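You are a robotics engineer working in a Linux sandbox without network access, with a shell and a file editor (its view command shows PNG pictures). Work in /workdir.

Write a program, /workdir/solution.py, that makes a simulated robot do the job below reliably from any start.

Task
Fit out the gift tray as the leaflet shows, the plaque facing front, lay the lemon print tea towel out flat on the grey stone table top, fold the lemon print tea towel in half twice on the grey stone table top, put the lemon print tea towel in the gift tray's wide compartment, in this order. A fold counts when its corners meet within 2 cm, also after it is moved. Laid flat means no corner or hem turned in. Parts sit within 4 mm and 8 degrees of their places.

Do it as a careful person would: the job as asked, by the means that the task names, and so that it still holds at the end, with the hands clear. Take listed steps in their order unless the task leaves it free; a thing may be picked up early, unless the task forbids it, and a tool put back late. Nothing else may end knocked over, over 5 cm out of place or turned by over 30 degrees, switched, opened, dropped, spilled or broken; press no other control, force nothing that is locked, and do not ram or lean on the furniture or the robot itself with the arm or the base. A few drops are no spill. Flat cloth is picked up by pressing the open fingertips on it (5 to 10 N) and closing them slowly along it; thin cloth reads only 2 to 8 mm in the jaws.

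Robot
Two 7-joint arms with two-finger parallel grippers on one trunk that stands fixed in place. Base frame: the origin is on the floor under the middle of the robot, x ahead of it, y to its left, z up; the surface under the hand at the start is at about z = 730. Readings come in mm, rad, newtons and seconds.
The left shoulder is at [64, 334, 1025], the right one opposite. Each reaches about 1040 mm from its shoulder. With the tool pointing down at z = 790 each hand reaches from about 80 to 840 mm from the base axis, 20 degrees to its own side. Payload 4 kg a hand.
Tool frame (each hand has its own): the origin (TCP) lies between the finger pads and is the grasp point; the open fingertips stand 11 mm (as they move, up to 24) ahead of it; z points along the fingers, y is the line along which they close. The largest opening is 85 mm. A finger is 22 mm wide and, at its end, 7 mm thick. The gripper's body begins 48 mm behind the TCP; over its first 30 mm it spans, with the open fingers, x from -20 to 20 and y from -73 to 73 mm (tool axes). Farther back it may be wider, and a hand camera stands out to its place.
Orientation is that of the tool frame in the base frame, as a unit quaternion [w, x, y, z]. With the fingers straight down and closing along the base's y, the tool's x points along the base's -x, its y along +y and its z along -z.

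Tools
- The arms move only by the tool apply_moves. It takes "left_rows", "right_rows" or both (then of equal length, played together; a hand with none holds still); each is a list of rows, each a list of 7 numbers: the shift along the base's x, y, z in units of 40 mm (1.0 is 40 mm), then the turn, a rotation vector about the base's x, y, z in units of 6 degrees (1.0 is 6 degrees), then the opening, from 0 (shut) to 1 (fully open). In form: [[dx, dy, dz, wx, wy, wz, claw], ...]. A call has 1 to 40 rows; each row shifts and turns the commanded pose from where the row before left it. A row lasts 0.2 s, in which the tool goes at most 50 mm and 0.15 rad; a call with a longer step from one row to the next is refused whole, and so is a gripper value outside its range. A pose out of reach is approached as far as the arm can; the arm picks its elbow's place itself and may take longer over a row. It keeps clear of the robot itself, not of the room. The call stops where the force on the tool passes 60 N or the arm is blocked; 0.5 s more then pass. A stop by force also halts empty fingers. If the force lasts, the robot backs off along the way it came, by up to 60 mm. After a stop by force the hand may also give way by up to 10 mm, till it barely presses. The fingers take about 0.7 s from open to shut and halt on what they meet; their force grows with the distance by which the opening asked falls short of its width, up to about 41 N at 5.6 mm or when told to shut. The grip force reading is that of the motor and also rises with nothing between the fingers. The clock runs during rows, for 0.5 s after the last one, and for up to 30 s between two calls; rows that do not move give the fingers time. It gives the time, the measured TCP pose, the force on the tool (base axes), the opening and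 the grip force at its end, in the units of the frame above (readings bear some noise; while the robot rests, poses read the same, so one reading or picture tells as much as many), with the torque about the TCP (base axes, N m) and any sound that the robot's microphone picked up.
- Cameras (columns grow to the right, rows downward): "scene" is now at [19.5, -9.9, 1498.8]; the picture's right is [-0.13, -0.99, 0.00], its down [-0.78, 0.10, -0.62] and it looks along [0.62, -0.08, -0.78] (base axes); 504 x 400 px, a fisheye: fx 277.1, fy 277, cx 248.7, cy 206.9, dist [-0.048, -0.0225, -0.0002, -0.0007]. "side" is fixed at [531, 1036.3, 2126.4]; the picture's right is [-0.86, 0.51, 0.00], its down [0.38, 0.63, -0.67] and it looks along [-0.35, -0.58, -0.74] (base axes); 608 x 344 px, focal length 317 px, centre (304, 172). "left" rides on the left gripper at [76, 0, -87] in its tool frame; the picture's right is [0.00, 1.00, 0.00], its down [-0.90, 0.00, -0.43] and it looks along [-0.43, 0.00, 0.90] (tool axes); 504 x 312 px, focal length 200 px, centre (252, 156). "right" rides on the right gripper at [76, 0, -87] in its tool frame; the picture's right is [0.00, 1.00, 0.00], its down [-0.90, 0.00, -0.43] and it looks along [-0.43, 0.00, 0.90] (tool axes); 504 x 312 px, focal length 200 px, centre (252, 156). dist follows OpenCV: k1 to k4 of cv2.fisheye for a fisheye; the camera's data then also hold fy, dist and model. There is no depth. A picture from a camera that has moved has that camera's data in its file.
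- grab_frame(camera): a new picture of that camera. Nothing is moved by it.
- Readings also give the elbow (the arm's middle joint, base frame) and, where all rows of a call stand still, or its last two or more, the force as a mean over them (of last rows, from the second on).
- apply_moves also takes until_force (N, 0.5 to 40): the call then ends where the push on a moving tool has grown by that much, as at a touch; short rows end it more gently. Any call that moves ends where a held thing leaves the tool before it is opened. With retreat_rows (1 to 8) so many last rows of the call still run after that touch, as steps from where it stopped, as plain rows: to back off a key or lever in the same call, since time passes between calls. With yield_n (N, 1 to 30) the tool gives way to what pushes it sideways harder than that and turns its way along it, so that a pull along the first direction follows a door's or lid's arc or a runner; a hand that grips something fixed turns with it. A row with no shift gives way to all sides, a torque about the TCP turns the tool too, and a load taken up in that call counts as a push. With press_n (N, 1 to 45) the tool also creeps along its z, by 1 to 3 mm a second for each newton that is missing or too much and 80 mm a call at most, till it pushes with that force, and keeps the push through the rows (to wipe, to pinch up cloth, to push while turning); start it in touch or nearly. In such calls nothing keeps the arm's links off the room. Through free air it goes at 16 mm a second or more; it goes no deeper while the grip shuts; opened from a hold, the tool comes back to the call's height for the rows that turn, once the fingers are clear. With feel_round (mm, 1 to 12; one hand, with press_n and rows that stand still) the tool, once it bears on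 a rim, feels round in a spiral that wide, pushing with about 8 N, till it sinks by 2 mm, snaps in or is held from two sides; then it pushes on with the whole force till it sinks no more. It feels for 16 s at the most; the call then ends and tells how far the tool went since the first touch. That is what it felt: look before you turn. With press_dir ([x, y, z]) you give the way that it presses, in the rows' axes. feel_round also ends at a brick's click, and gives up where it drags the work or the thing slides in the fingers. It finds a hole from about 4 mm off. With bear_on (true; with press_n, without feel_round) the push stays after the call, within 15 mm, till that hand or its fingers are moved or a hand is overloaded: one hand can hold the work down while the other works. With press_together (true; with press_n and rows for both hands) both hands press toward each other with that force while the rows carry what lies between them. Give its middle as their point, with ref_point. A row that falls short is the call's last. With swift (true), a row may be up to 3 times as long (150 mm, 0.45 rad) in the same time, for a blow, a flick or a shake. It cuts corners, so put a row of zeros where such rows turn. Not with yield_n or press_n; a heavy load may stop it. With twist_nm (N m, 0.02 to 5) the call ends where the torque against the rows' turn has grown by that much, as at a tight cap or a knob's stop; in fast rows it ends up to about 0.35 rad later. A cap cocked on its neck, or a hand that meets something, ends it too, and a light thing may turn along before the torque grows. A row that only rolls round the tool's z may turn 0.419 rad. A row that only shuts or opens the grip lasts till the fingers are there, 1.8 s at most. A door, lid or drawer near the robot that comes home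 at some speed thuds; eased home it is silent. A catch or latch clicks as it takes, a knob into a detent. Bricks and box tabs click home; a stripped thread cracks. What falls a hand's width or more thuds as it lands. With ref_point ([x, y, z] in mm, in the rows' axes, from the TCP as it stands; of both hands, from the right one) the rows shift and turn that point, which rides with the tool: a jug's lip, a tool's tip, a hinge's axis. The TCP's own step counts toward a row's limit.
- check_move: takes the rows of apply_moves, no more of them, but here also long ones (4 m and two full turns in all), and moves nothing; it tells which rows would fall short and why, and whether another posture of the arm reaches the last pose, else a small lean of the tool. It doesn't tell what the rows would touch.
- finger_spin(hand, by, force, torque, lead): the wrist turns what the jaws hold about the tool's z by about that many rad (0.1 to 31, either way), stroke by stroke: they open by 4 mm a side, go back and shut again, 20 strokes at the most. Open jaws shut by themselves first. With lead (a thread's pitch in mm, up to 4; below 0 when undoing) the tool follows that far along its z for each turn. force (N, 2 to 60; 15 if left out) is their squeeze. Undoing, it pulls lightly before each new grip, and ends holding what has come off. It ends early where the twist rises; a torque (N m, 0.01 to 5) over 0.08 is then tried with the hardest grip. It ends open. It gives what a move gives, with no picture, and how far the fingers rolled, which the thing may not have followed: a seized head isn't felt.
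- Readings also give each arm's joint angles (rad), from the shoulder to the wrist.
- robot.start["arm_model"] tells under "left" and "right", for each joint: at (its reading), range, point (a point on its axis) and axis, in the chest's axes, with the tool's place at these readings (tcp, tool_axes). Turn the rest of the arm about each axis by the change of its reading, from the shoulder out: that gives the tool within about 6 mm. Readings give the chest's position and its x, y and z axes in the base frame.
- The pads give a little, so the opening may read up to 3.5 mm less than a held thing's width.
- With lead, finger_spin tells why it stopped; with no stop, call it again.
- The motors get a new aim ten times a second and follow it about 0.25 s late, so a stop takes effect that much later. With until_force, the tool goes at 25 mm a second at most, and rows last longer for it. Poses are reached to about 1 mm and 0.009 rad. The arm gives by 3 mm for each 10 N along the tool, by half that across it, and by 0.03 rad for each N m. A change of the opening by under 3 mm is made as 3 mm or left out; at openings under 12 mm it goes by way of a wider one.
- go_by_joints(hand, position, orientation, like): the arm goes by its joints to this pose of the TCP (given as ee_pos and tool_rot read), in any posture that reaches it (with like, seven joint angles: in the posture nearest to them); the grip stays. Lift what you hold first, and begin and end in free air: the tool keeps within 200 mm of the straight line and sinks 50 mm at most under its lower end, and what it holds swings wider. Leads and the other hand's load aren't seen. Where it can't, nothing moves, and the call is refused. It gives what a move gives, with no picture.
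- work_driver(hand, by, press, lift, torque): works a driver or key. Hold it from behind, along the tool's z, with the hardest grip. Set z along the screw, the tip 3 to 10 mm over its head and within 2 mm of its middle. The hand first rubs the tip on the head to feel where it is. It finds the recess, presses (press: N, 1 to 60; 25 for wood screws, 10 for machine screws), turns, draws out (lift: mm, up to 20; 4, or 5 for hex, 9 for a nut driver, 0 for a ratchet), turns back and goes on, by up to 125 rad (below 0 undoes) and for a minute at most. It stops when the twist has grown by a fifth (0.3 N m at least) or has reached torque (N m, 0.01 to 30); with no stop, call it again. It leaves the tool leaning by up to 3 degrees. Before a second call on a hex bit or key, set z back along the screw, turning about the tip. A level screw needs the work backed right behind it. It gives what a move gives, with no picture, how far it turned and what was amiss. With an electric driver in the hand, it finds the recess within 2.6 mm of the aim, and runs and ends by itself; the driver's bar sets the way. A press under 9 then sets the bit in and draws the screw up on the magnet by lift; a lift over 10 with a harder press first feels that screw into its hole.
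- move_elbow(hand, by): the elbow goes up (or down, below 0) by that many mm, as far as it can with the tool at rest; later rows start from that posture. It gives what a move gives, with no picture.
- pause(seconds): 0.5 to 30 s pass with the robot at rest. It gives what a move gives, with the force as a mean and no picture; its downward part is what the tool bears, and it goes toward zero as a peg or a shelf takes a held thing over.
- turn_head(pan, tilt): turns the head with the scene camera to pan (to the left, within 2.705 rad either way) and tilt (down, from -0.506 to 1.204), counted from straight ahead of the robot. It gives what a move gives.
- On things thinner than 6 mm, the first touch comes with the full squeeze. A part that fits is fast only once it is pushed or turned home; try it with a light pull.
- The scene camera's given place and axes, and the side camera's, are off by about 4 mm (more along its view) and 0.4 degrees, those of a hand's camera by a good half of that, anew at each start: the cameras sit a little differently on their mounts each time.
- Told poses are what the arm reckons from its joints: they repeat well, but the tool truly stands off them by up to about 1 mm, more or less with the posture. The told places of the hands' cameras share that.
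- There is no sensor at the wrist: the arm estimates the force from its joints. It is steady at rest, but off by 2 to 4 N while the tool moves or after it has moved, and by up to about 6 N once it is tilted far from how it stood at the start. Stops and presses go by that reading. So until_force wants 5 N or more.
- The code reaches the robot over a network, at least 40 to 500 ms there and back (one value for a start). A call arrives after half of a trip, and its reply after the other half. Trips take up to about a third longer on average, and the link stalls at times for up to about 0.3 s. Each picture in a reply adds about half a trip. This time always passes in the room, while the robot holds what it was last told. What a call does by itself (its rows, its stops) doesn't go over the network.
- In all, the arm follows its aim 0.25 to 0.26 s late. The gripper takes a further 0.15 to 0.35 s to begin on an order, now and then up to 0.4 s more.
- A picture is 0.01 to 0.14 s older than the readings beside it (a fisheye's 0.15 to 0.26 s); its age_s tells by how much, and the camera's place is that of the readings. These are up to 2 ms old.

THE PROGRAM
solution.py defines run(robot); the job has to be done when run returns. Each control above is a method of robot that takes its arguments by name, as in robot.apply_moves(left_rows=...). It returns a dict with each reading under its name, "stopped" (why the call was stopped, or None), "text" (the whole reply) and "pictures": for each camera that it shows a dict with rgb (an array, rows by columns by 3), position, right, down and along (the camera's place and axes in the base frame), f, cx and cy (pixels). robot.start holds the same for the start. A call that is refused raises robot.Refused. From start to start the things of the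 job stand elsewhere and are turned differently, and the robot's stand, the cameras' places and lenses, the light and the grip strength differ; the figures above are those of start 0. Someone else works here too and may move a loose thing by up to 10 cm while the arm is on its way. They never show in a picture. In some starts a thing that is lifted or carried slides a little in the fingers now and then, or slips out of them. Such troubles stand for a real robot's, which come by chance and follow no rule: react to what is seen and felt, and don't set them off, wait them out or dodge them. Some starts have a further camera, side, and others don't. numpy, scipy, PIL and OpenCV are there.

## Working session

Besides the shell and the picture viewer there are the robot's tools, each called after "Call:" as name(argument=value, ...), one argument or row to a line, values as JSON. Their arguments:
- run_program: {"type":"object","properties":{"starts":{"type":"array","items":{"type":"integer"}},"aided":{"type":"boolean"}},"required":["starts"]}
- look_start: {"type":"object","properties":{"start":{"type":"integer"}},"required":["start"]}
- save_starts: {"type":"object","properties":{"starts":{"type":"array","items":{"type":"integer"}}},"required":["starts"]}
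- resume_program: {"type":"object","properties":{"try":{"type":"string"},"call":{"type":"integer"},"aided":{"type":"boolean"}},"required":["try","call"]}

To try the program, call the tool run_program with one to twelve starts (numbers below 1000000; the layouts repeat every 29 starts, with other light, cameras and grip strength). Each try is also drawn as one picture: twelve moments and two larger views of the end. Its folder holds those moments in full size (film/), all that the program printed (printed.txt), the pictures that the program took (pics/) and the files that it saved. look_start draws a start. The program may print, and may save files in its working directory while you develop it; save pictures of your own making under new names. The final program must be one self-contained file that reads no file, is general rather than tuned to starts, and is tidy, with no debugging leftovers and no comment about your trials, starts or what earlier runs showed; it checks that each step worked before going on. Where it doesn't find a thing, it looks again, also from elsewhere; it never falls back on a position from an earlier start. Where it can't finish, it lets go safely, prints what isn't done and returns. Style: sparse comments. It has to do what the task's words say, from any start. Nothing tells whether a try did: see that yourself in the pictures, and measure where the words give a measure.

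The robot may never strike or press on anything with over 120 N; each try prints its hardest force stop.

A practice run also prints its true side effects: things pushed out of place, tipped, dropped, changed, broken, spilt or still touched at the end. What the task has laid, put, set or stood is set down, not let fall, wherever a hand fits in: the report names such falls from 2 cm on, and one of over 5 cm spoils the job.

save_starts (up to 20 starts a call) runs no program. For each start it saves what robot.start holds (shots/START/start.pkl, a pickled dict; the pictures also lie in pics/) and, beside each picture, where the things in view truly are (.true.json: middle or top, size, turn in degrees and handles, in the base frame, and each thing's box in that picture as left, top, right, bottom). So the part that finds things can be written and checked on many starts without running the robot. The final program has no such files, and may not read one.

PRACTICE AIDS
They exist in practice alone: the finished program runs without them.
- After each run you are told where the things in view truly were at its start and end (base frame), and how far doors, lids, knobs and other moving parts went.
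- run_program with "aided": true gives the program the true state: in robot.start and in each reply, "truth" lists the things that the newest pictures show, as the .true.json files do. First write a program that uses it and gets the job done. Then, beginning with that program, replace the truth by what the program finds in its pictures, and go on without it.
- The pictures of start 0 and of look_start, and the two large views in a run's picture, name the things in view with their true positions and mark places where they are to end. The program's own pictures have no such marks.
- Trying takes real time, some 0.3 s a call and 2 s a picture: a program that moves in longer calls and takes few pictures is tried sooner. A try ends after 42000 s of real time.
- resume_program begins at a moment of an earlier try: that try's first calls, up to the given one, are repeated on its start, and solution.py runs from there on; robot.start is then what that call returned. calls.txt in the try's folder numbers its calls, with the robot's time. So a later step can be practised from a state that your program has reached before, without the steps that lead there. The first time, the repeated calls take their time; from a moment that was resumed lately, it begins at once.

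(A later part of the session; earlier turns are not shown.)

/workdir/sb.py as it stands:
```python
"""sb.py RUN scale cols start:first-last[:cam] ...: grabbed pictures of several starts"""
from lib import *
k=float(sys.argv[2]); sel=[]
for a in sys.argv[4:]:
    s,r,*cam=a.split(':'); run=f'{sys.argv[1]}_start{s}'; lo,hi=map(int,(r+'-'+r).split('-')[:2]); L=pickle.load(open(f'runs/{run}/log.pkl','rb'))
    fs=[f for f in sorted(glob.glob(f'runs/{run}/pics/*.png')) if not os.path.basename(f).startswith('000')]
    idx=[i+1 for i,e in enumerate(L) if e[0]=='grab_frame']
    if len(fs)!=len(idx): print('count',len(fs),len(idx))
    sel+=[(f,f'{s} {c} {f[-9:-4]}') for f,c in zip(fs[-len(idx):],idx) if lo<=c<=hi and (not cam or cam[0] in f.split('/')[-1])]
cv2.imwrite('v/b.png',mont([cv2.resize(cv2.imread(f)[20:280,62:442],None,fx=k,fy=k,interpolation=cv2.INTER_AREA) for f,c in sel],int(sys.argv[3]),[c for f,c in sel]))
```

View /workdir/v/b.png

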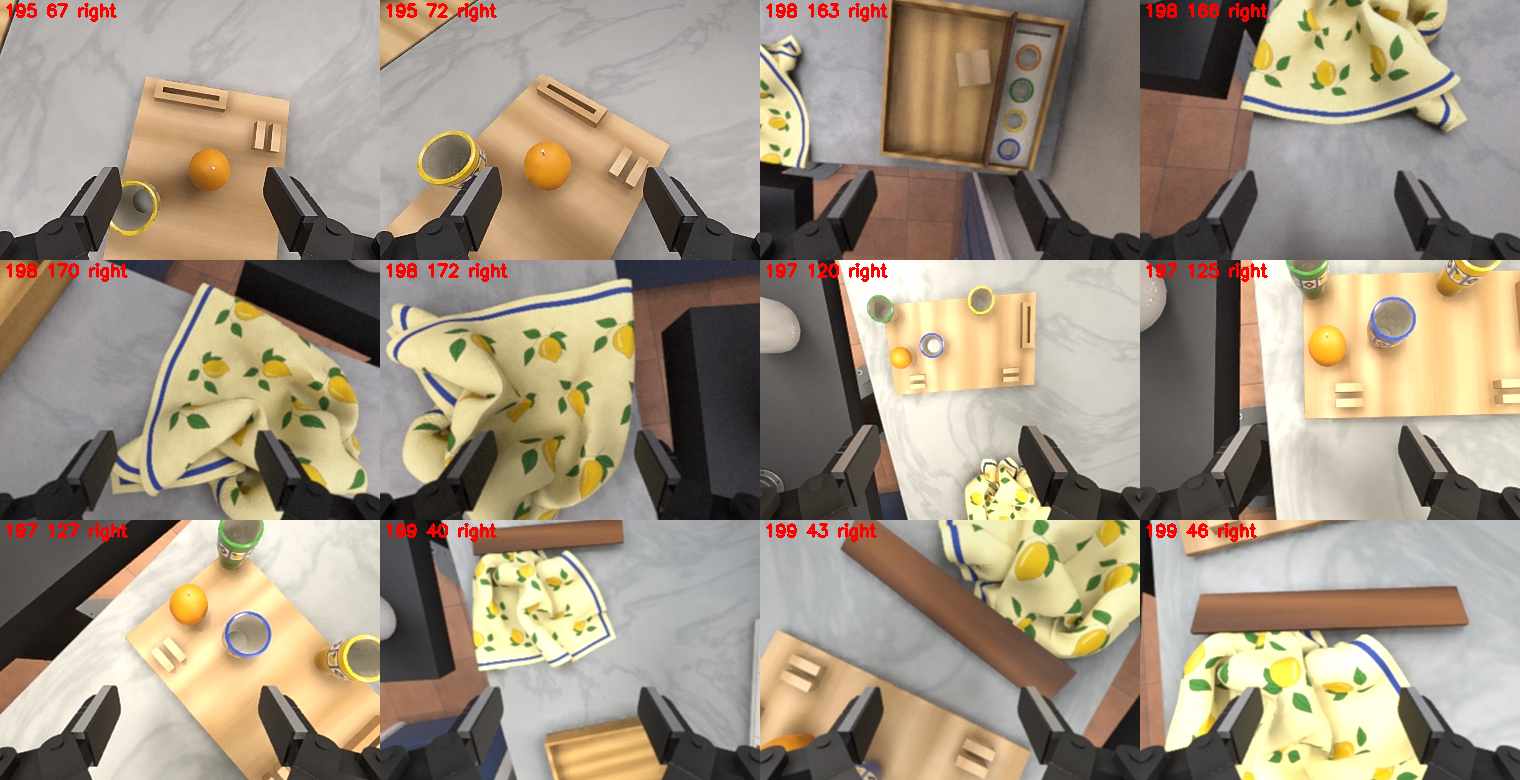

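```bash
cd /workdir && cat src/v_fold.py src/z_run.py
```

```text
SLANT, BITE, EAR = 50.0, 24.0, 31.0
CUFF, DEEP_CUFF, STRADDLE = 41.0, 54.0, 78.0
TWO_LAYERS, FOUR_LAYERS, WAD = 2.2, 3.7, 9.5
HALVED, QUARTERED = (225, 316), (232, 160)
ARC = ((0.9, 0.18), (0.55, 0.56), (0.15, 0.83), (-0.2, 0.8), (-0.55, 0.58), (-0.8, 0.3), (-0.94, 0.11), (-1, -0.03))
WIDE = np.array([-46.0, 0.0, 0.0])
INTO_TRAY = ((-70, 215), (0, 210), (14, 178), (2, 135), (-60, 60), (-95, 30))


def leaning(toward, degrees):
    """The lean of a hand whose body tips this way."""
    return np.radians(degrees) * left_of(toward)


class Flap:
    """The half of the once folded towel that is turned over: its hem runs from the folded edge to the open corner."""

    def __init__(self, hem, goal):
        self.hem, self.goal, self.length = hem, goal, norm(hem[1] - hem[0])
        self.along = unit(hem[1] - hem[0])
        self.out = left_of(self.along) * np.sign(left_of(self.along) @ (hem[0] - goal[0]))
        self.yaw = heading(-self.along)

    def astride(self, s, opening, spin=0.0, depth=BITE, height=1.5, slant=SLANT):
        """A slanted pose with one fingertip on the table under the hem."""
        R = joined(self.yaw, leaning(self.out, slant))
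        R = turn(R[:, 2], spin * np.sign(np.cross(R[:, 2], UP) @ self.along)) @ R
        up = R[:, 1] * np.sign(R[2, 1])
        nose = self.hem[0] + s * self.along - depth * self.out + (7 * up[2] + 11 * abs(R[2, 0]) + height) * UP
        return nose + opening / 2 * up - tip_ahead(opening) * R[:, 2], R, opening / JAW

    def across(self, tip):
        """The points of the hem and of the opposite side that lie abreast of a fingertip."""
        share = (tip - self.hem[0]) @ self.along / self.length
        return [ends[0] + share * (ends[1] - ends[0]) for ends in (self.hem, self.goal)]

    def over(self, h, tip, arc, end=None):
        """Stops on the arc that takes a point of the flap to its mirror image, or shifted so that they end above a given point."""
        a, b = self.across(tip)
        radius, leans = (tip - (a + b) / 2) @ unit(a - b), (-30, 0, SLANT) if h == "right" else (-45, 0, 0)
        centre = (a + b) / 2 if end is None else end + radius * unit(a - b)
        return [(centre + radius * x * unit(a - b) + (radius * z + 13) * UP, self.yaw, leaning(self.out, np.interp(x, (-0.8, 0.2, 0.95), leans)))
                for x, z in arc]


class Folder(Spreader):
    """Folds the spread towel twice."""

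    pack = None

    def landing(self, place):
        """How far ahead in this frame the hems first come down: a good way back, but on the table."""
        return max(-LONG / 4 - 80, 14 - self.table.into(place.out([[0, -SHORT / 2, 0], [0, SHORT / 2, 0]]))[:, 0].min())

    def folding_places(self):
        """Places for the first fold, those first where the second is easiest."""
        def strain(place):
            flap = Flap(*(place.out([[LONG / 4, y, 0], [-LONG / 4, y, 0]]) for y in (-SHORT / 2, SHORT / 2)))
            threading = max(self.cost("right", *flap.astride(*stop)[:2], stop[1]) for stop in ((70, 68, 40, -35), (200, 34)))
            turning = self.way_cost({h: flap.over(h, flap.hem[0] - BITE * flap.out + s * flap.along, ARC[::7]) for h, s in zip(HANDS, (22, 200))})
            pinching = self.pinch_cost("left", flap.hem[0] - BITE * flap.out, flap.yaw + 90)[0]
            return turning + threading + pinching + max(self.landing(place) + LONG / 4 + 55, 0) / 40
        places = [Place([x, y, self.floor()], 13) for x in (420, 440, 460, 480) for y in (-35, -10, -60, 15, -80, -100)]
        return sorted((place for place in places if self.has_room(place, -self.landing(place), LONG / 2 + 70, SHORT - 30)), key=strain)[:4]

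    def first_fold(self, cloth):
        """Lifted along its middle line, the halves hang evenly and are laid down together."""
        corners = cloth.squared()
        a, b, c, d = np.roll(corners, int(norm(corners[0] - corners[1]) < norm(corners[1] - corners[2])), 0)
        ends, hang = cloth.across((a + b) / 2, (c + d) / 2, INSET + 1), (LONG - PINCH) / 2
        pairs = [pair + 2 * left_of(unit(pair[0] - pair[1])) for pair in (ends, ends[::-1])]
        lift = self.best_lift(pairs, [(place, drape(self.landing(place), hang - LONG / 4, hang)) for place in self.folding_places()])[1]
        if lift is None:
            self.loosen(cloth)
            raise Trouble("the hands do not reach the towel together")
        self.pinch_both(lift, (PINCH, 58, 66), (a + d - b - c) / 2 @ unit(ends[1] - ends[0]) - 3.5)
        self.carry(lift.rise(), 24)
        self.carry(lift.onward(), 24)
        self.let_go(HANDS, 26)
        self.pack = lift.place

    def edge_pinch(self, h, edge, out, yaw, cuff):
        """One finger holds the cloth down while the other, rolled down onto the table, pushes its edge in till all layers rise."""
        def pose(gap):
            return self.holding(h, edge + (gap / 2 - cuff) * out, yaw, leaning(out, 3.1 * min(CUFF / cuff, 1)), True)
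        self.stand_on({h: pose(cuff + 7)}, cuff + 7)
        claws = closing(cuff + 7)
        poses = [pose(max(claw * JAW, 6)) for claw in np.r_[claws[0], claws]]
        self.play({h: [(at(p, self.aim[h][0][2]), R, claw) for (p, R), claw in zip(poses, claws)]}, press_n=8, press_dir=DOWN)

    def stand_by(self, flap, h):
        self.travel(h, *flap.astride(75, 68, 40, -40, 30)[:2], self.floor() + 130, 68)

    def trace(self, flap, h, start, end, drawn_in):
        """The other hand lifts the folded corner that it holds till this one has all hems between its fingers; a thick pack
        is first covered by the upper finger. Then the corner is pinned down, and this hand slides along the hems and grips their end."""
        helper, depth = other(h), BITE + 9 + drawn_in
        tip, yaw = at(self.tip(helper), self.floor()), self.yaw(helper)
        lifted = [(tip + (ahead + drawn_in / 3) * flap.along + z * (UP - (15 - drawn_in) / 60 * flap.out), yaw, leaning(-flap.out, lean))
                  for ahead, z, lean in ((1, 25, 5), (17, 64, 22), (7, 38, 22), (1, 12, 21))]
        if drawn_in:
            self.carry({helper: lifted[3:]}, 15)
            self.go(h, *flap.astride(start + 8, JAW, 30, -7, slant=45), step=15)
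        self.carry({helper: lifted[bool(drawn_in):2]}, 15)
        entry = flap.astride(start + 4, JAW, 32, depth - 25) if drawn_in else flap.astride(start, 68, 40, -30)
        self.move({h: [entry, flap.astride(start, 68, 40, depth)]}, step=12)
        self.move({h: [flap.astride(start + 16, 54, 22, depth - 2), flap.astride(start + 26, 36, 0, depth - 6)],
                   **self.posed({helper: lifted[2:]})}, step=8)
        self.touch(helper, self.aim[helper][0] - 20 * UP)
        self.go(h, *flap.astride(end, 34), step=10)
        gaps = [34, 34, 28, 22, 16, 11, 0, 0, 0]
        self.play({h: [(*flap.astride(end, max(a, 3))[:2], b / JAW) for a, b in zip(gaps, gaps[1:])]})

    def has_all(self, flap, h):
        """Whether bare table shows under a slanted hand when it lifts the hems a little."""
        p, under = self.aim[h][0], Place(at(self.tip(h), self.floor()), heading(flap.out))
        self.go(h, p + 24 * UP, step=8)
        colour, seen = Sheet(under, (0, -14), (18, 14), 1.5).draw([self.frame(h)], 2)
        self.go(h, p, step=8)
        return (seen & (abs(tints(colour, 1)[1]) > 0.15)).sum() <= 0.4 * seen.sum()

    def brush_off(self, h, way):
        """Opens a hand and topples the ridge that it held this way."""
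        p, R = self.aim[h]
        self.move({h: [(p + s * way + z * UP, R, 30 / JAW) for s, z in ((0, 3), (8, 4), (16, 4), (55, 5), (60, 50))]}, step=12)

    def slip_off(self, h):
        """A slanted hand raises its upper finger and draws back from under the cloth."""
        p, R = self.aim[h]
        up = R[:, 1] * np.sign(R[2, 1])
        steps = ((0.1, 0), (7, 0), (11, 0), (11, 12), (11, 24), (11, 36), (11, 50), (11, 70))
        self.play({h: [(p + rise * up - back * R[:, 2], R, 26 / JAW) for rise, back in steps]})

    def unroll(self, h, way, opening):
        """Opens a hand so that only the rear finger moves, and sweeps what it held flat this way."""
        p, R = self.aim[h]
        rear = (3 - opening / 2) * R[:, 1] * np.sign(R[:, 1] @ way)
        self.play({h: [(p + t * rear, R, opening / JAW) for t in (0.01, 0.7, 1)]})
        self.move({h: [(p + rear + x * way + z * UP, R) for x, z in ((12, 4), (48, 7), (60, 50))]}, step=15)

    def turn_over(self, flap):
        """Just before they come down, the hands see where the corners of the lower half have slid to."""
        tips = {h: self.tip(h) for h in HANDS}
        self.carry({h: flap.over(h, tips[h], ARC[:-2]) for h in HANDS}, 20)
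        lower = Flap([self.cloth_in([self.frame(h)]).outermost(corner, -SIDE[h] * flap.along - flap.out, 50)
                      for h, corner in zip(HANDS, flap.goal)], flap.hem)
        end = lower.length - min((flap.hem[1] - tips["right"]) @ flap.along, 30) - 1
        spots = {"left": (max(24, end - norm(tips["left"] - tips["right"]) - 4), CUFF + 1), "right": (end, BITE + 10)}
        self.carry({h: flap.over(h, tips[h], ARC[-2:], lower.hem[0] + s * lower.along - depth * lower.out) for h, (s, depth) in spots.items()}, 15)
        self.unroll("left", lower.out, 38)
        self.unroll("right", lower.out, 26)

    def folded(self, size, slack, bulge=13):
        """Checks the towel's shape and that its top layer reaches the open corners."""
        cloth = self.view_bed(self.pack.origin, 380)
        if not cloth.is_oblong(size, bulge) or max(norm(cloth.recess(k)) for k in ((0, 3) if size == HALVED else (3,))) > slack:
            raise Trouble("the corners of the fold do not meet")
        return cloth

    def take_corner(self, slack):
        """Gives the flap as it lies once the right hand has both its layers close to their corner."""
        for attempt in range(4):
            a, b, c, d = self.folded(HALVED, slack + 4 * attempt, 28 if attempt else 13).squared()
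            flap, width = Flap([b, a], [c, d]), norm(a - d)
            self.stand_by(flap, "right")
            self.edge_pinch("left", b - BITE * flap.out, -flap.along, flap.yaw + 90, DEEP_CUFF)
            if self.width("left") < WAD + 2 * attempt:
                self.trace(flap, "right", DEEP_CUFF + 18, flap.length - EAR, 0)
            self.brush_off("left", -flap.along)
            if TWO_LAYERS < self.width("right") < WAD:
                cloth = self.cloth_seen("left", (a + b + 2 * (c + d)) / 6, 330, self.pack.yaw + np.array([0, 20]), False)
                _, b, c, d = cloth.squared()
                a = cloth.rim(d + (width - 65) * unit(b - c), unit(c - d))
                flap = Flap([b, d + width * unit(a - d)], [c, d])
                if (flap.hem[1] - self.tip("right")) @ flap.along < EAR + 2:
                    return flap
            if self.width("right") < 20:
                self.slip_off("right")
        raise Trouble("the fingers do not get both layers of the towel")

    def second_fold(self, slack):
        flap = self.take_corner(slack)
        self.edge_pinch("left", flap.hem[0] + 22 * flap.along, flap.out, flap.yaw, CUFF)
        self.turn_over(flap)
        self.pack = Place(sum(flap.goal) / 2 + SHORT / 4 * flap.out, heading(flap.out))


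class Packer(Folder):
    """Lays the folded towel in the tray, which is slid within reach of both hands for that."""

    def __init__(self, robot):
        super().__init__(robot)
        self.homes, self.served = {}, False

    def clear_bed(self):
        self.homes = {"tray": self.tray, "board": self.board}
        self.shift_board(self.table.inner([625, self.table.into(self.board.origin)[1], 0], -90))

    def swivel(self, cloth):
        """Turns the folded towel under the fingertips till the left hand gets at its hems."""
        middle = cloth.box()[0]
        goal = Place(at([max(middle.origin[0], 465), middle.origin[1]], self.floor()), -17)
        (p, R), (q, S) = (self.holding("right", at(place.origin, self.floor() - TIP + tip_ahead(JAW)), place.yaw + 90, level=True)
                          for place in (middle, goal))
        self.stand_on({"right": (p, R)}, JAW)
        self.move({"right": [(self.aim["right"][0] + q - p, S)]}, step=8, swing=3, press_n=5, press_dir=DOWN)
        self.go("right", self.aim["right"][0] + 60 * UP)
        self.pack = goal

    def squeeze(self, h, spot, yaw):
        """The fingers stand on the table on both sides of a corner and push its edges together, so that all layers rise."""
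        p, R = self.pinch_cost(h, spot, yaw, STRADDLE)[1]
        self.stand_on({h: (p, R)}, STRADDLE)
        claws = np.repeat(closing(STRADDLE), 2)[1:-3]
        with suppress(Slipped):
            self.play({h: [(at(p, self.aim[h][0][2] + tip_ahead(gap) - tip_ahead(STRADDLE)), R, claw)
                           for gap, claw in zip(np.r_[STRADDLE, STRADDLE, claws * JAW], claws)]}, press_n=6, press_dir=DOWN)

    def take_pack(self, slack):
        """The right hand takes the folded corner, the left all four open ones."""
        for attempt in range(4):
            a, b, c, d = self.folded(QUARTERED, slack, 30).squared()
            flap = Flap([c, d], [b, a])
            inward = unit(flap.along - flap.out)
            self.stand_by(flap, "left")
            with suppress(Slipped):
                self.squeeze("right", c + (26 + 2 * attempt) * inward, heading(-inward))
                self.trace(flap, "left", 62, flap.length - EAR - 5, 15)
                if self.has_all(flap, "left") and self.width("left") > FOUR_LAYERS and self.width("right") > TWO_LAYERS:
                    return flap
            self.let_go(["right"], 50, 50)
            self.slip_off("left")
        raise Trouble("the fingers do not get all layers of the folded towel")

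    def serving(self, span):
        """The stops at which the hands, this far apart on the hems, lay the towel down from the divider on."""
        tray = self.tray
        return {"left": [(tray.out([x, 7 - span / 2, z]), tray.yaw + 90, leaning(-tray.R[:, 0], 40)) for x, z in INTO_TRAY],
                "right": [(tray.out([x, 7 + span / 2, z]), tray.yaw + 135, UPRIGHT) for x, z in INTO_TRAY]}

    def lift_in(self, flap):
        tips = {h: self.tip(h) for h in HANDS}
        place, _, rim = self.tray_by_rim(self.gaze(self.tray.origin))
        if rim.mean() > 0.38 and norm(place.origin - self.tray.origin) > 22:
            self.set_tray(place)
        ways = self.serving(norm((tips["left"] - tips["right"])[:2]))
        self.carry({h: [(tips[h] - x * flap.out + z * UP, self.yaw(h), leaning(flap.out, lean * (h == "left")))
                        for x, z, lean in ((4, 30, SLANT), (55, 140, 40), (110, 205, 40))] + ways[h][:2] for h in HANDS}, 22)
        self.carry({h: way[2:] for h, way in ways.items()}, 15)
        self.slip_off("left")
        self.let_go(HANDS, 44)

    def view_tray(self):
        self.withdraw()
        self.wait("left")
        pic = self.look("right", self.tray.out(WIDE), 360, self.tray.yaw + np.array([90, 75, 105]))
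        sheet = Sheet(self.tray, (-330, -260), (200, 260), 1.5)
        cloth = Cloth(sheet, *sheet.draw([unburnt(pic)], 12), True)
        return cloth, abs(self.tray.into(sheet.points) - WIDE)[..., :2]

    def stow(self, slack):
        self.swivel(self.folded(QUARTERED, slack + 2))
        self.served = True
        self.find_tray()
        if self.way_cost(self.serving(175)) > 0.75:
            self.shift_tray(Place([470, -420, self.floor()], -90))
        self.lift_in(self.take_pack(slack + 3))
        cloth, off = self.view_tray()
        corner = np.linalg.norm(cloth.quad() - self.tray.out([-141, -128, 0]), axis=1).argmin()
        if (off[cloth.mask] < (103, 136)).all(1).mean() < 0.9 or norm(cloth.recess(corner)) > slack + 3:
            raise Trouble("the towel does not lie neatly in the wide compartment")

    def take_out(self):
        """Clears the wide compartment and the table for a new start."""
        for attempt in range(3):
            with suppress(Trouble):
                cloth, off = self.view_tray()
                depth = cloth.depth * (off < (60, 70)).all(-1)
                if depth.max() < 15:
                    break
                spot = cloth.sheet.points.reshape(-1, 3)[depth.argmax()] + (TRAY_FLOOR + 5) * UP
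                self.pinch({"right": self.holding("right", spot, self.tray.yaw + 90, level=True)}, PINCH)
                self.draw_out("right")
        self.return_tray()

    def return_tray(self):
        self.shift_tray(self.homes["tray"])
        self.served = False

    def pack_towel(self):
        """Whatever does not come out neat is spread out and folded again."""
        for slack in (16, 16, 16, 17, 17, 18, 19, 20, 20, 20):
            try:
                self.put_down()
                if self.served:
                    self.take_out()
                self.first_fold(self.spread())
                self.second_fold(slack)
                return self.stow(slack)
            except Lost:
                raise
            except Trouble as trouble:
                last = trouble
        raise last

    def tidy(self):
        self.return_tray()
        self.shift_board(self.homes["board"])
        for h in HANDS:
            self.park(h, 30)


def run(robot):
    job = Packer(robot)
    steps = [("fit out the tray", job.fit_out), ("make room on the table", job.clear_bed),
             ("lay out the towel, fold it twice and put it in the tray", job.pack_towel), ("slide the tray and the board back", job.tidy)]
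    try:
        while steps:
            steps[0][1]()
            del steps[0]
    except (Trouble, robot.Refused) as trouble:
        print(f"Not done: {'; '.join(name for name, _ in steps)} ({trouble}).")
        for step in (job.put_down, job.return_tray) if job.homes else (job.clear_hands,) if job.table else ():
            with suppress(Trouble, robot.Refused):
                step()
```

```bash
cd /workdir && cat src/u_towel.py
```

```text
PINCH, CRIMP, RIDGE = 50.0, 40.0, 19.0


def closing(opening):
    """Claw values that shut slowly, and at the last in one step."""
    return np.minimum(np.r_[opening, np.linspace(opening, 11, int(opening / 4.5)), 0, 0, 0], opening) / JAW


def drape(start, end, hang):
    """(ahead, height) for fingertips that draw what hangs under them over the table till it lies."""
    drag = end - start - hang
    return [(start, hang + 50), (start + 5, hang + 22), (start + max(0.8 * drag + 8, 70), hang - 22),
            (end - 0.5 * hang, 0.48 * hang), (end - 40, 32), (end - 12, 14), (end, 5)]


def sweep(end, flap):
    """The last of a drape with a flap ahead of the fingers: back while that comes down, then on again."""
    return [(end - 0.35 * flap, flap + 14), (end - 0.9 * flap - 10, 0.62 * flap), (end - 1.5 * flap - 12, 8), (end, 7)]


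class Lift:
    """Both hands go up from their pinches, swing round, and follow a path (ahead, height) in a frame."""

    def __init__(self, tips, yaws, swing, place, path):
        self.tips, self.yaws, self.swing, self.place, self.path = tips, yaws, swing, place, path
        self.top = place.out([path[0][0], 0, path[0][1]])
        self.middle = (tips["left"] + tips["right"]) / 2

    def stops(self, span, centres):
        arms = {h: tip - self.middle if span is None else unit(tip - self.middle) * span / 2 for h, tip in self.tips.items()}
        return {h: [(centre + turn(UP, turned) @ arms[h], self.yaws[h] + turned, UPRIGHT) for centre, turned in centres] for h in HANDS}

    def rise(self, span=None, shares=(0.05, 0.35, 0.65, 0.95, 1)):
        return self.stops(span, [(self.middle + t * (self.top - self.middle) * UP, 0) for t in shares])

    def onward(self, span=None):
        way = at(self.top - self.middle, 0)
        shares = np.sin(np.linspace(0, np.pi / 2, int(max(norm(way) / 19, abs(self.swing) / 4.5, 3)))) ** 2
        centres = [(self.top - (1 - t) * way, t * self.swing) for t in shares]
        centres += [(self.place.out([ahead, 0, height]), self.swing) for ahead, height in self.path[:1] * 7 + self.path]
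        return self.stops(span, centres)


class Clother(Slider):
    """Pinches, carries and lays down cloth."""

    def front(self, u, shift=0.0, low=60.0, high=345.0, yaw=0.0):
        """A place on the table in front of the robot, as far as these bounds along the table allow."""
        return self.table.inner([u, np.clip(self.table.into([460, 0, 0])[1] + shift, low, high), 0], yaw)

    @property
    def bed(self):
        return self.front(230)

    def wait(self, h):
        """Holds a hand up beside the bed, over the table."""
        spot = self.bed.out([60, SIDE[h] * 340, 300])
        self.travel(h, *self.holding(h, spot, self.arm[h].azimuth(spot)), self.floor() + 200, JAW)

    def cloth_in(self, pics, anywhere=False):
        sheet = Sheet(self.table, (-40, -340), (620, 640), 1.5)
        allowed = (self.room(sheet.points + 2 * UP) > 0) | (self.table.into(sheet.points)[..., 0] < 1) | anywhere
        return Cloth(sheet, *sheet.draw([unburnt(pic) for pic in pics], 3), allowed)

    def cloth_seen(self, h, target, distance, yaws, whole=True):
        """Looks at the towel from above; from further places too if the whole is wanted and some is not clear."""
        pics, cloth = [], None
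        for attempt in range(4):
            pics.append(self.look(h, target, distance, yaws))
            try:
                cloth = self.cloth_in(pics)
            except Trouble:
                target = self.bed.out([0, 220 * (-1) ** attempt, 0])
                continue
            rim = near(cloth.mask, 4) & (cloth.depth < 6)
            hidden = rim & (~cloth.seen | (cloth.sheet.glare(cloth.colour) > 1.17) & (attempt == 0))
            if hidden.sum() < 25 or not whole:
                break
            target = self.bed.into(cloth.sheet.points[blobs(hidden)[0]].mean(0))
            target = self.bed.out(np.clip(target, [-110, -220, 0], [210, 160, 0]))
        if cloth is None:
            raise Trouble("the towel is not found")
        return cloth

    def view_bed(self, target=None, distance=440.0):
        self.withdraw()
        self.wait("left")
        return self.cloth_seen("right", self.bed.origin if target is None else target, distance, self.bed.yaw + np.array([0, -15, 15]))

    def holding(self, h, tip, yaw, lean=UPRIGHT, level=False):
        """The pose with the fingertips at a point; level keeps both tips equally high."""
        R = joined(yaw, lean)
        p, R = self.arm[h].eased(tip, R, TIP, R[:, 1] if level else None, 50 if level else 76)
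        if not level and tip[2] < self.floor() + 12:
            even = self.holding(h, tip, yaw, R[:, 1] * (R[:, 1] @ lean), True)
            if self.arm[h].strain(*even) < 0.8 and even[1][2, 0] > -0.5:
                return even
        low = p[2] + TIP * R[2, 2] - 11 * abs(R[2, 0]) - 7 * abs(R[2, 1]) - self.floor()
        return p + max(0, -low) * UP, R

    def tip(self, h):
        p, R = self.aim[h]
        return p + TIP * R[:, 2]

    def yaw(self, h):
        return split(self.aim[h][1])[0]

    def pinch_cost(self, h, tip, yaw, opening=PINCH):
        p, R = self.holding(h, at(tip, self.floor()), yaw, level=True)
        if R[2, 0] < -0.5:
            return np.inf, (p, R)
        return self.cost(h, p, R, opening, room=15) + 3 * (1 + R[2, 2]), (p, R)

    def aside(self, h, p, R):
        """A pose above this one and off to the hand's own side, clear of the other arm."""
        tip = at(p + TIP * R[:, 2], self.floor() + 110) + [0, 110 * SIDE[h], 0]
        return self.dodged(h, *self.holding(h, tip, split(R)[0]))

    def approach(self, poses, opening, gap=20.0):
        crowded = len(poses) == 2 and self.apart(poses) < 140 and max(norm(self.pos(h) - p) for h, (p, _) in poses.items()) > 70
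        for h, (p, R) in poses.items():
            stop = self.aside(h, p, R) if crowded else (p + gap * UP, R)
            self.travel(h, *stop, self.floor() + 130 * (norm(self.pos(h) - p) > 70), opening)
            self.raise_elbow(h, 25 if crowded else 60)
        if crowded and self.move({h: [(p + z * UP, R) for z in (90, gap)] for h, (p, R) in poses.items()}):
            raise Trouble("the hands do not get to the towel together")

    def withdraw(self):
        if self.apart(self.aim) < 140:
            self.move({h: [self.aside(h, *self.aim[h])] for h in HANDS})

    def stand_on(self, poses, opening):
        self.approach(poses, opening, 28)
        for h, (p, _) in poses.items():
            self.touch(h, p - 14 * UP)

    def pinch(self, poses, opening):
        self.stand_on(poses, opening)
        self.gather(poses, opening)

    def gather(self, poses, opening):
        """Shuts the fingers along the cloth; folds that spring out of them do not matter."""
        for attempt in range(3):
            with suppress(Slipped):
                return self.play({h: [(at(p, self.aim[h][0][2]), R, claw) for claw in closing(opening)] for h, (p, R) in poses.items()},
                                 press_n=8, press_dir=DOWN)
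            opening = min(map(self.width, poses))

    def let_go(self, hands, opening=PINCH, rise=90.0):
        with suppress(Slipped):
            self.grip(hands, opening, rows=2)
        with suppress(Slipped):
            self.move({h: [(self.aim[h][0] + z * UP, None) for z in (15, rise)] for h in hands}, step=25)

    def paired(self, stops):
        """Poses for both hands at their stops, leant apart as far as is needed to keep the arms clear of each other."""
        sideways = 3 * ramp(stops[0][0][2] - self.floor(), 50, 150)
        axis, options = left_of(unit(unit(stops[0][0] - stops[1][0]) + [0, sideways, 0])), []
        for angle in np.radians(range(0, 28, 3)):
            poses = {h: self.holding(h, tip, yaw, lean + SIDE[h] * angle * axis) for h, (tip, yaw, lean) in zip(HANDS, stops)}
            options.append((self.apart(poses), poses))
            if options[-1][0] > 38:
                break
        return max(options, key=lambda option: option[0])[1]

    def posed(self, ways):
        if len(ways) == 1:
            return {h: [self.holding(h, *stop) for stop in way] for h, way in ways.items()}
        pairs = [self.paired(stops) for stops in zip(ways["left"], ways["right"])]
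        return {h: [poses[h] for poses in pairs] for h in HANDS}

    def carry(self, ways, step=30.0, **options):
        """Moves fingertips that hold cloth through lists of (point, yaw, lean)."""
        stopped = self.move(self.posed(ways), step=step, **options)
        if min(self.width(h) for h in ways) < 0.4:
            raise Slipped("the towel slips out of the fingers")
        if stopped and not options:
            raise Trouble("the arms do not get through with the towel: " + stopped)
        return stopped

    def way_cost(self, ways):
        """Counts strain, lack of room, and how far the hands have to lean otherwise than wanted, most of all near the table."""
        poses, cost = self.posed(ways), 0
        for h in HANDS:
            for (p, R), (tip, yaw, lean) in zip(poses[h], ways[h]):
                off = (1 - R[:, 2] @ joined(yaw, lean)[:, 2]) * (12 if tip[2] < self.floor() + 60 else 2)
                cost = max(cost, self.cost(h, p, R, 10, room=15 - 11 * bool(lean.any())) + off)
        gap = min(self.apart(dict(zip(HANDS, pair))) for pair in zip(*poses.values()))
        return cost + (np.inf if gap < 25 else max(0, 1 - gap / 60))

    def best_lift(self, pairs, lays, span=None):
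        """The easiest way to lift by one of these pairs of points and to lay down by one of these (frame, path), with its cost.
        A pair's first point comes to lie on the frame's left."""
        lifts, best = [], (np.inf, None)
        for pair, hands in product(pairs, (HANDS, HANDS[::-1])):
            tips, ridge = dict(zip(hands, pair)), heading(pair[0] - pair[1])
            for sides in ((0, 180), (180, 180), (0, 0), (180, 0)):
                yaws = dict(zip(hands, ridge + np.array(sides)))
                costs, poses = zip(*(self.pinch_cost(h, tips[h], yaws[h]) for h in HANDS))
                for rank, (place, path) in enumerate(lays if self.apart(dict(zip(HANDS, poses))) > 20 else []):
                    lift = Lift(tips, yaws, wrap(place.yaw + 90 - ridge), place, path)
                    ways = {h: lift.rise()[h][1:3] + way[:1] + way[::-4] for h, way in lift.onward(span).items()}
                    twist = max(abs(wrap(yaw - self.arm[h].azimuth(p))) for h in HANDS for p, yaw, _ in ways[h])
                    lifts.append((sum(costs) + rank / 20 + (twist / 140) ** 8 + abs(lift.swing) / 300, lift, ways))
        for cost, lift, ways in sorted(lifts, key=lambda option: option[0]):
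            if cost < best[0]:
                best = min(best, (cost + self.way_cost(ways), lift), key=lambda option: option[0])
        return best

    def pinch_both(self, lift, openings, shear=0.0):
        """Pinches with both hands, and anew with one that holds too little. Jaws set askew take a shear out of the cloth."""
        hands = HANDS[::-1]
        for opening in openings:
            skew = np.clip(np.degrees(shear / (opening + 7)), -15, 15)
            self.pinch({h: self.pinch_cost(h, lift.tips[h], lift.yaws[h] - skew)[1] for h in hands}, opening)
            hands = [h for h in hands if self.width(h) < 1.5]
            if not hands:
                return
            self.let_go(hands, opening, rise=28)
        raise Trouble("the fingers get no hold on the towel")

    def draw_out(self, h):
        """Lifts what one hand holds and draws it out along the table."""
        arm, tip, place = self.arm[h], self.tip(h), self.front(190, yaw=90 * SIDE[h])
        free = [ahead for ahead in range(-230, 231, 10) if self.room(place.out([ahead, 0, 2])) > 60 or abs(ahead) < 100]
        out, twist = at(tip - arm.shoulder, 0), np.clip(wrap(self.yaw(h) - arm.azimuth(tip)), -120, 120)
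        stops = [at(tip + t * unit(out) * max(400 - norm(out), 0), max(tip[2], self.floor() + z)) for t, z in ((0, 40), (0.3, 200), (1, 430))]
        stops += [place.out([ahead, 0, z]) for ahead, z in drape(free[0], free[-1], free[-1] - free[0] - 60)]
        self.carry({h: [(p, arm.azimuth(p) + twist, UPRIGHT) for p in stops]}, 40)
        self.let_go([h])

    def holders(self):
        self.aim = {h: self.pose(h) for h in HANDS}
        return [h for h in HANDS if 0.4 < self.width(h) < 20]

    def put_down(self):
        """Sets down whatever cloth a hand still holds."""
        self.holders()
        low = [h for h in HANDS if self.tip(h)[2] < self.floor() + 160 and self.room(at(self.tip(h), self.floor())) > 30]
        if low:
            with suppress(Slipped):
                self.move({h: [(self.pos(h) - max(self.tip(h)[2] - self.floor() - 25, 0) * UP, None)] for h in low}, step=25)
            self.let_go(low)
        if len(self.holders()) == 1:
            with suppress(Trouble):
                h, = self.holders()
                self.wait(other(h))
                self.draw_out(h)
        tips = {h: self.tip(h) for h in self.holders()}
        if tips:
            middle = self.bed.into(np.mean(list(tips.values()), 0))
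            shift, high = self.bed.R @ (np.clip(middle, -60, 60) - middle), max(middle[2], 220)
            with suppress(Trouble):
                self.carry({h: [(at(tip + t * shift, self.floor() + z), self.yaw(h), UPRIGHT) for t, z in ((0, high), (1, high), (1, 25))]
                            for h, tip in tips.items()})
            self.let_go(list(tips))


class Spreader(Clother):
    """Spreads the towel: hung from a line near one end, as on a clothesline, it is drawn over the table and laid down."""

    def has_room(self, place, behind, length, width):
        """Whether a cloth lies on the table there, with nothing in its way from this far behind its middle."""
        lying = self.table.into(place.out(grid_of((-length / 2, length / 2), (-width / 2, width / 2), (0,))))
        swept = place.out(grid_of(np.linspace(-behind, length / 2, 9), np.linspace(-width / 2, width / 2, 7), (2,)))
        return lying[:, 0].min() > 15 and lying[:, 1].max() < TABLE_HALF - 20 and self.room(swept, ("tray", "board", "leaflet")).min() > 12

    def lays(self, line):
        held = max(line.flap, 30)
        start, end = -line.length / 2 - 75, line.length / 2 - held
        path = drape(start, end, line.length - held - RIDGE)
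        if line.flap:
            path = [stop for stop in path if stop[1] > line.flap + 10] + sweep(end, line.flap - RIDGE)
        yaws = (90, -90) if line.length == LONG else (0, 180)
        places = [self.front(240 if yaw == 0 else 205, shift, yaw=yaw) for shift in (0, 50, -50, 100) for yaw in yaws]
        return [(place, path) for place in places if self.has_room(place, -start, line.length, line.width)][:6]

    def next_lay(self, cloth):
        """The best line that both hands reach and the lift by it, if there is one."""
        best = (np.inf, None)
        for line in sorted([*cloth.hem_lines(), *cloth.tip_lines(PINCH)], key=lambda line: line.cost)[:8]:
            if line.cost + 0.5 < best[0]:
                pairs = [line.ends] if line.flap else [line.ends, line.ends[::-1]]
                cost, lift = self.best_lift(pairs, self.lays(line), line.width - 2 * INSET)
                best = min(best, (line.cost + cost / 2, (line, lift)), key=lambda option: option[0])
        return best[1]

    def lay_anew(self, line, lift):
        self.pinch_both(lift, (PINCH, 58))
        self.carry(lift.rise(), 40)
        span, whole = norm(np.subtract(*line.ends)), line.width - 2 * INSET - 3
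        if span < whole - 5:
            taut = self.carry(lift.rise(whole, shares=(1,)), 10, until_force=7)
            span = norm(self.tip("left") - self.tip("right")) - 5 * bool(taut)
        self.carry(lift.onward(span))
        self.let_go(HANDS)

    def smooth(self, slack, ends):
        """Draws a pleat out, if both hands reach it, with shut fingers that slide on the cloth once it is taut."""
        pull, options = unit(ends[0] - ends[1]) * (slack / 2 + 7), []
        for hands, sides in product((HANDS, HANDS[::-1]), product((90, -90), repeat=2)):
            ways = {h: [(at(end + t * sense * pull, self.floor()), heading(pull) + side, UPRIGHT) for t in (0, 1)]
                    for h, end, sense, side in zip(hands, ends, (1, -1), sides)}
            twist = sum(abs(wrap(way[0][1] - self.arm[h].azimuth(way[0][0]))) for h, way in ways.items())
            options.append((self.way_cost(ways) + twist / 400, ways))
        cost, ways = min(options, key=lambda option: option[0])
        if cost == np.inf:
            return False
        poses = self.posed(ways)
        self.stand_on({h: poses[h][0] for h in HANDS[::-1]}, 0)
        self.move({h: [self.aim[h], (self.aim[h][0] + b[0] - a[0], b[1])] for h, (a, b) in poses.items()}, step=6, press_n=6, press_dir=DOWN)
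        self.move({h: [(self.aim[h][0] + 70 * UP, None)] for h in HANDS}, step=25)
        return True

    def loosen(self, cloth):
        """Hangs the towel from one hand and draws it out along the table."""
        options = []
        for nook, h, side in product(cloth.tips, HANDS, range(0, 360, 45)):
            yaw = heading(nook.inward) + side
            tip = cloth.room_for(nook.tip, direction(yaw + 90), PINCH)
            cost, pose = self.pinch_cost(h, tip, yaw)
            twist = wrap(yaw - self.arm[h].azimuth(tip))
            options.append((cost + norm(tip - nook.tip) / 30 + (twist / 90) ** 2 - 2 * nook.true, h, pose))
        cost, h, pose = min(options, key=lambda option: option[0])
        if cost == np.inf:
            raise Lost("the towel lies out of reach")
        self.park(other(h), 30)
        self.pinch({h: pose}, PINCH)
        self.draw_out(h)

    def mitre(self, pic, place):
        """Where the hems at a corner would meet, and how far behind that, along the diagonal, the cloth begins."""
        sheet = Sheet(place, (-45, -130), (150, 130), 1)
        cloth = Cloth(sheet, *sheet.draw([unburnt(pic)], 2), self.room(sheet.points + 2 * UP, ("tray", "board")) > 0)
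        x, y, _ = place.into(cloth.outline).T
        hems = [(x - side * y)[(abs(side * y - 28) < 14) & (x < 80)] for side in (1, -1)]
        if not all(map(len, hems)):
            raise Trouble("the corner is not in view")
        a, b = (np.percentile(hem, 25) for hem in hems)
        return place.out([(a + b) / 2, (b - a) / 2, 0]), x[abs(y) < 42].min() - (a + b) / 2

    def curl(self, place):
        """Looks at a corner from outside, where it seems the blunter the more it stands up."""
        hands = HANDS if self.bed.into(place.origin)[1] > 0 else HANDS[::-1]
        for (back, swing), h in product(((115, 0), (115, 28), (115, -28), (115, 55), (115, -55), (50, 0), (0, 0)), hands):
            with suppress(Trouble):
                yaw = place.yaw + swing
                view = h, place.origin - back * direction(yaw), 185, yaw + np.array([90, -90])
                if norm((self.view_pose(*view)[0] - self.arm[other(h)].shoulder)[:2]) > 190:
                    self.park(other(h), 30)
                    return self.mitre(self.look(*view), place)
        return place.origin, 0.0

    def crimp(self, tip, inward):
        """Strokes a standing corner out and pinches it, so that its crease is bent the other way."""
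        spot, options = tip + (CRIMP / 2 + 11) * inward, []
        for h, yaw in product(HANDS, heading(inward) + np.array([90, -90])):
            cost, pose = self.pinch_cost(h, spot, yaw, CRIMP)
            options.append((cost + (wrap(yaw - self.arm[h].azimuth(spot)) / 150) ** 2, h, pose))
        cost, h, (p, R) = min(options, key=lambda option: option[0])
        if cost < np.inf:
            self.park(other(h), 30)
            self.stand_on({h: (p + 30 * inward, R)}, CRIMP)
            p = at(p, self.aim[h][0][2])
            self.move({h: [(p + 4 * UP + s * inward, R) for s in (30, 0)]}, step=8)
            self.touch(h, p - 10 * UP)
            self.gather({h: (p, R)}, CRIMP)
            self.let_go([h], CRIMP)

    def uncurl(self, place):
        """Tells whether this corner lies flat in the end."""
        for most in (10, 13, 14):
            tip, blunt = self.curl(place)
            if blunt < most:
                return True
            self.crimp(tip, place.R[:, 0])
        return self.curl(place)[1] < 14

    def spread(self):
        best = idle = pulls = 0
        for attempt in range(40):
            cloth, slack = self.view_bed(), 10 + attempt / 5 + 3 * pulls
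            try:
                if cloth.lies_flat(slack, 17):
                    corners = sorted(cloth.corners, key=lambda corner: -corner.tip[1])
                    flat = [self.uncurl(Place(cloth.sharp(corner), heading(corner.inward))) for corner in corners]
                    cloth = self.view_bed()
                    if cloth.lies_flat(slack + 4, 12) and (all(flat) or attempt > 24):
                        return cloth
                if cloth.is_open() and pulls < 3 and cloth.gathers()[0] >= slack and self.smooth(*cloth.gathers()):
                    pulls += 1
                    continue
                share, pulls = cloth.area / (LONG * SHORT), 0
                best, idle = (share, 0) if share > min(best + 0.05, 0.75) else (best, idle + 1)
                lay = idle < 2 + (len(cloth.corners) > 2) and self.next_lay(cloth)
                if lay:
                    self.lay_anew(*lay)
                else:
                    best = 0
                    self.loosen(cloth)
            except Lost:
                raise
            except Trouble:
                self.put_down()
        raise Lost("the towel does not come to lie flat")
```

```bash
cd /workdir && python3 sb.py 082 1.0 4 193:338-376 204:378-417 | head; cat t63.py
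```

```text
"""t63.py RUN_startN first last: true corners and fingertips per call, in the frame of the last pack"""
from lib import *
L=pickle.load(open(f'runs/{sys.argv[1]}/log.pkl','rb')); a,b=int(sys.argv[2]),int(sys.argv[3])
S=next((e[2]['state'] for e in L[b-1:] if 'state' in e[2]),{}); fr=Place(*(S.get(sys.argv[4] if len(sys.argv)>4 else 'pack') or ([0,0,730],0)))
for i in range(a,b+1):
    n,ar,r,_=L[i-1]; o=[o for o in r.get('truth') or [] if 'towel' in o['name']]
    if n=='apply_moves' and o:
        tips=[(lambda p,R:fr.into(p+TIP*R[:,2]))(*rpose(r,h)) for h in HANDS]
        print(i,''.join(k[0]+str(len(v)) if 'rows' in k else k[0].upper() for k,v in ar.items()),L1(fr.into(o[0]['own_corners'])),L1(tips),r['left_gripper_width'],r['right_gripper_width'])
```

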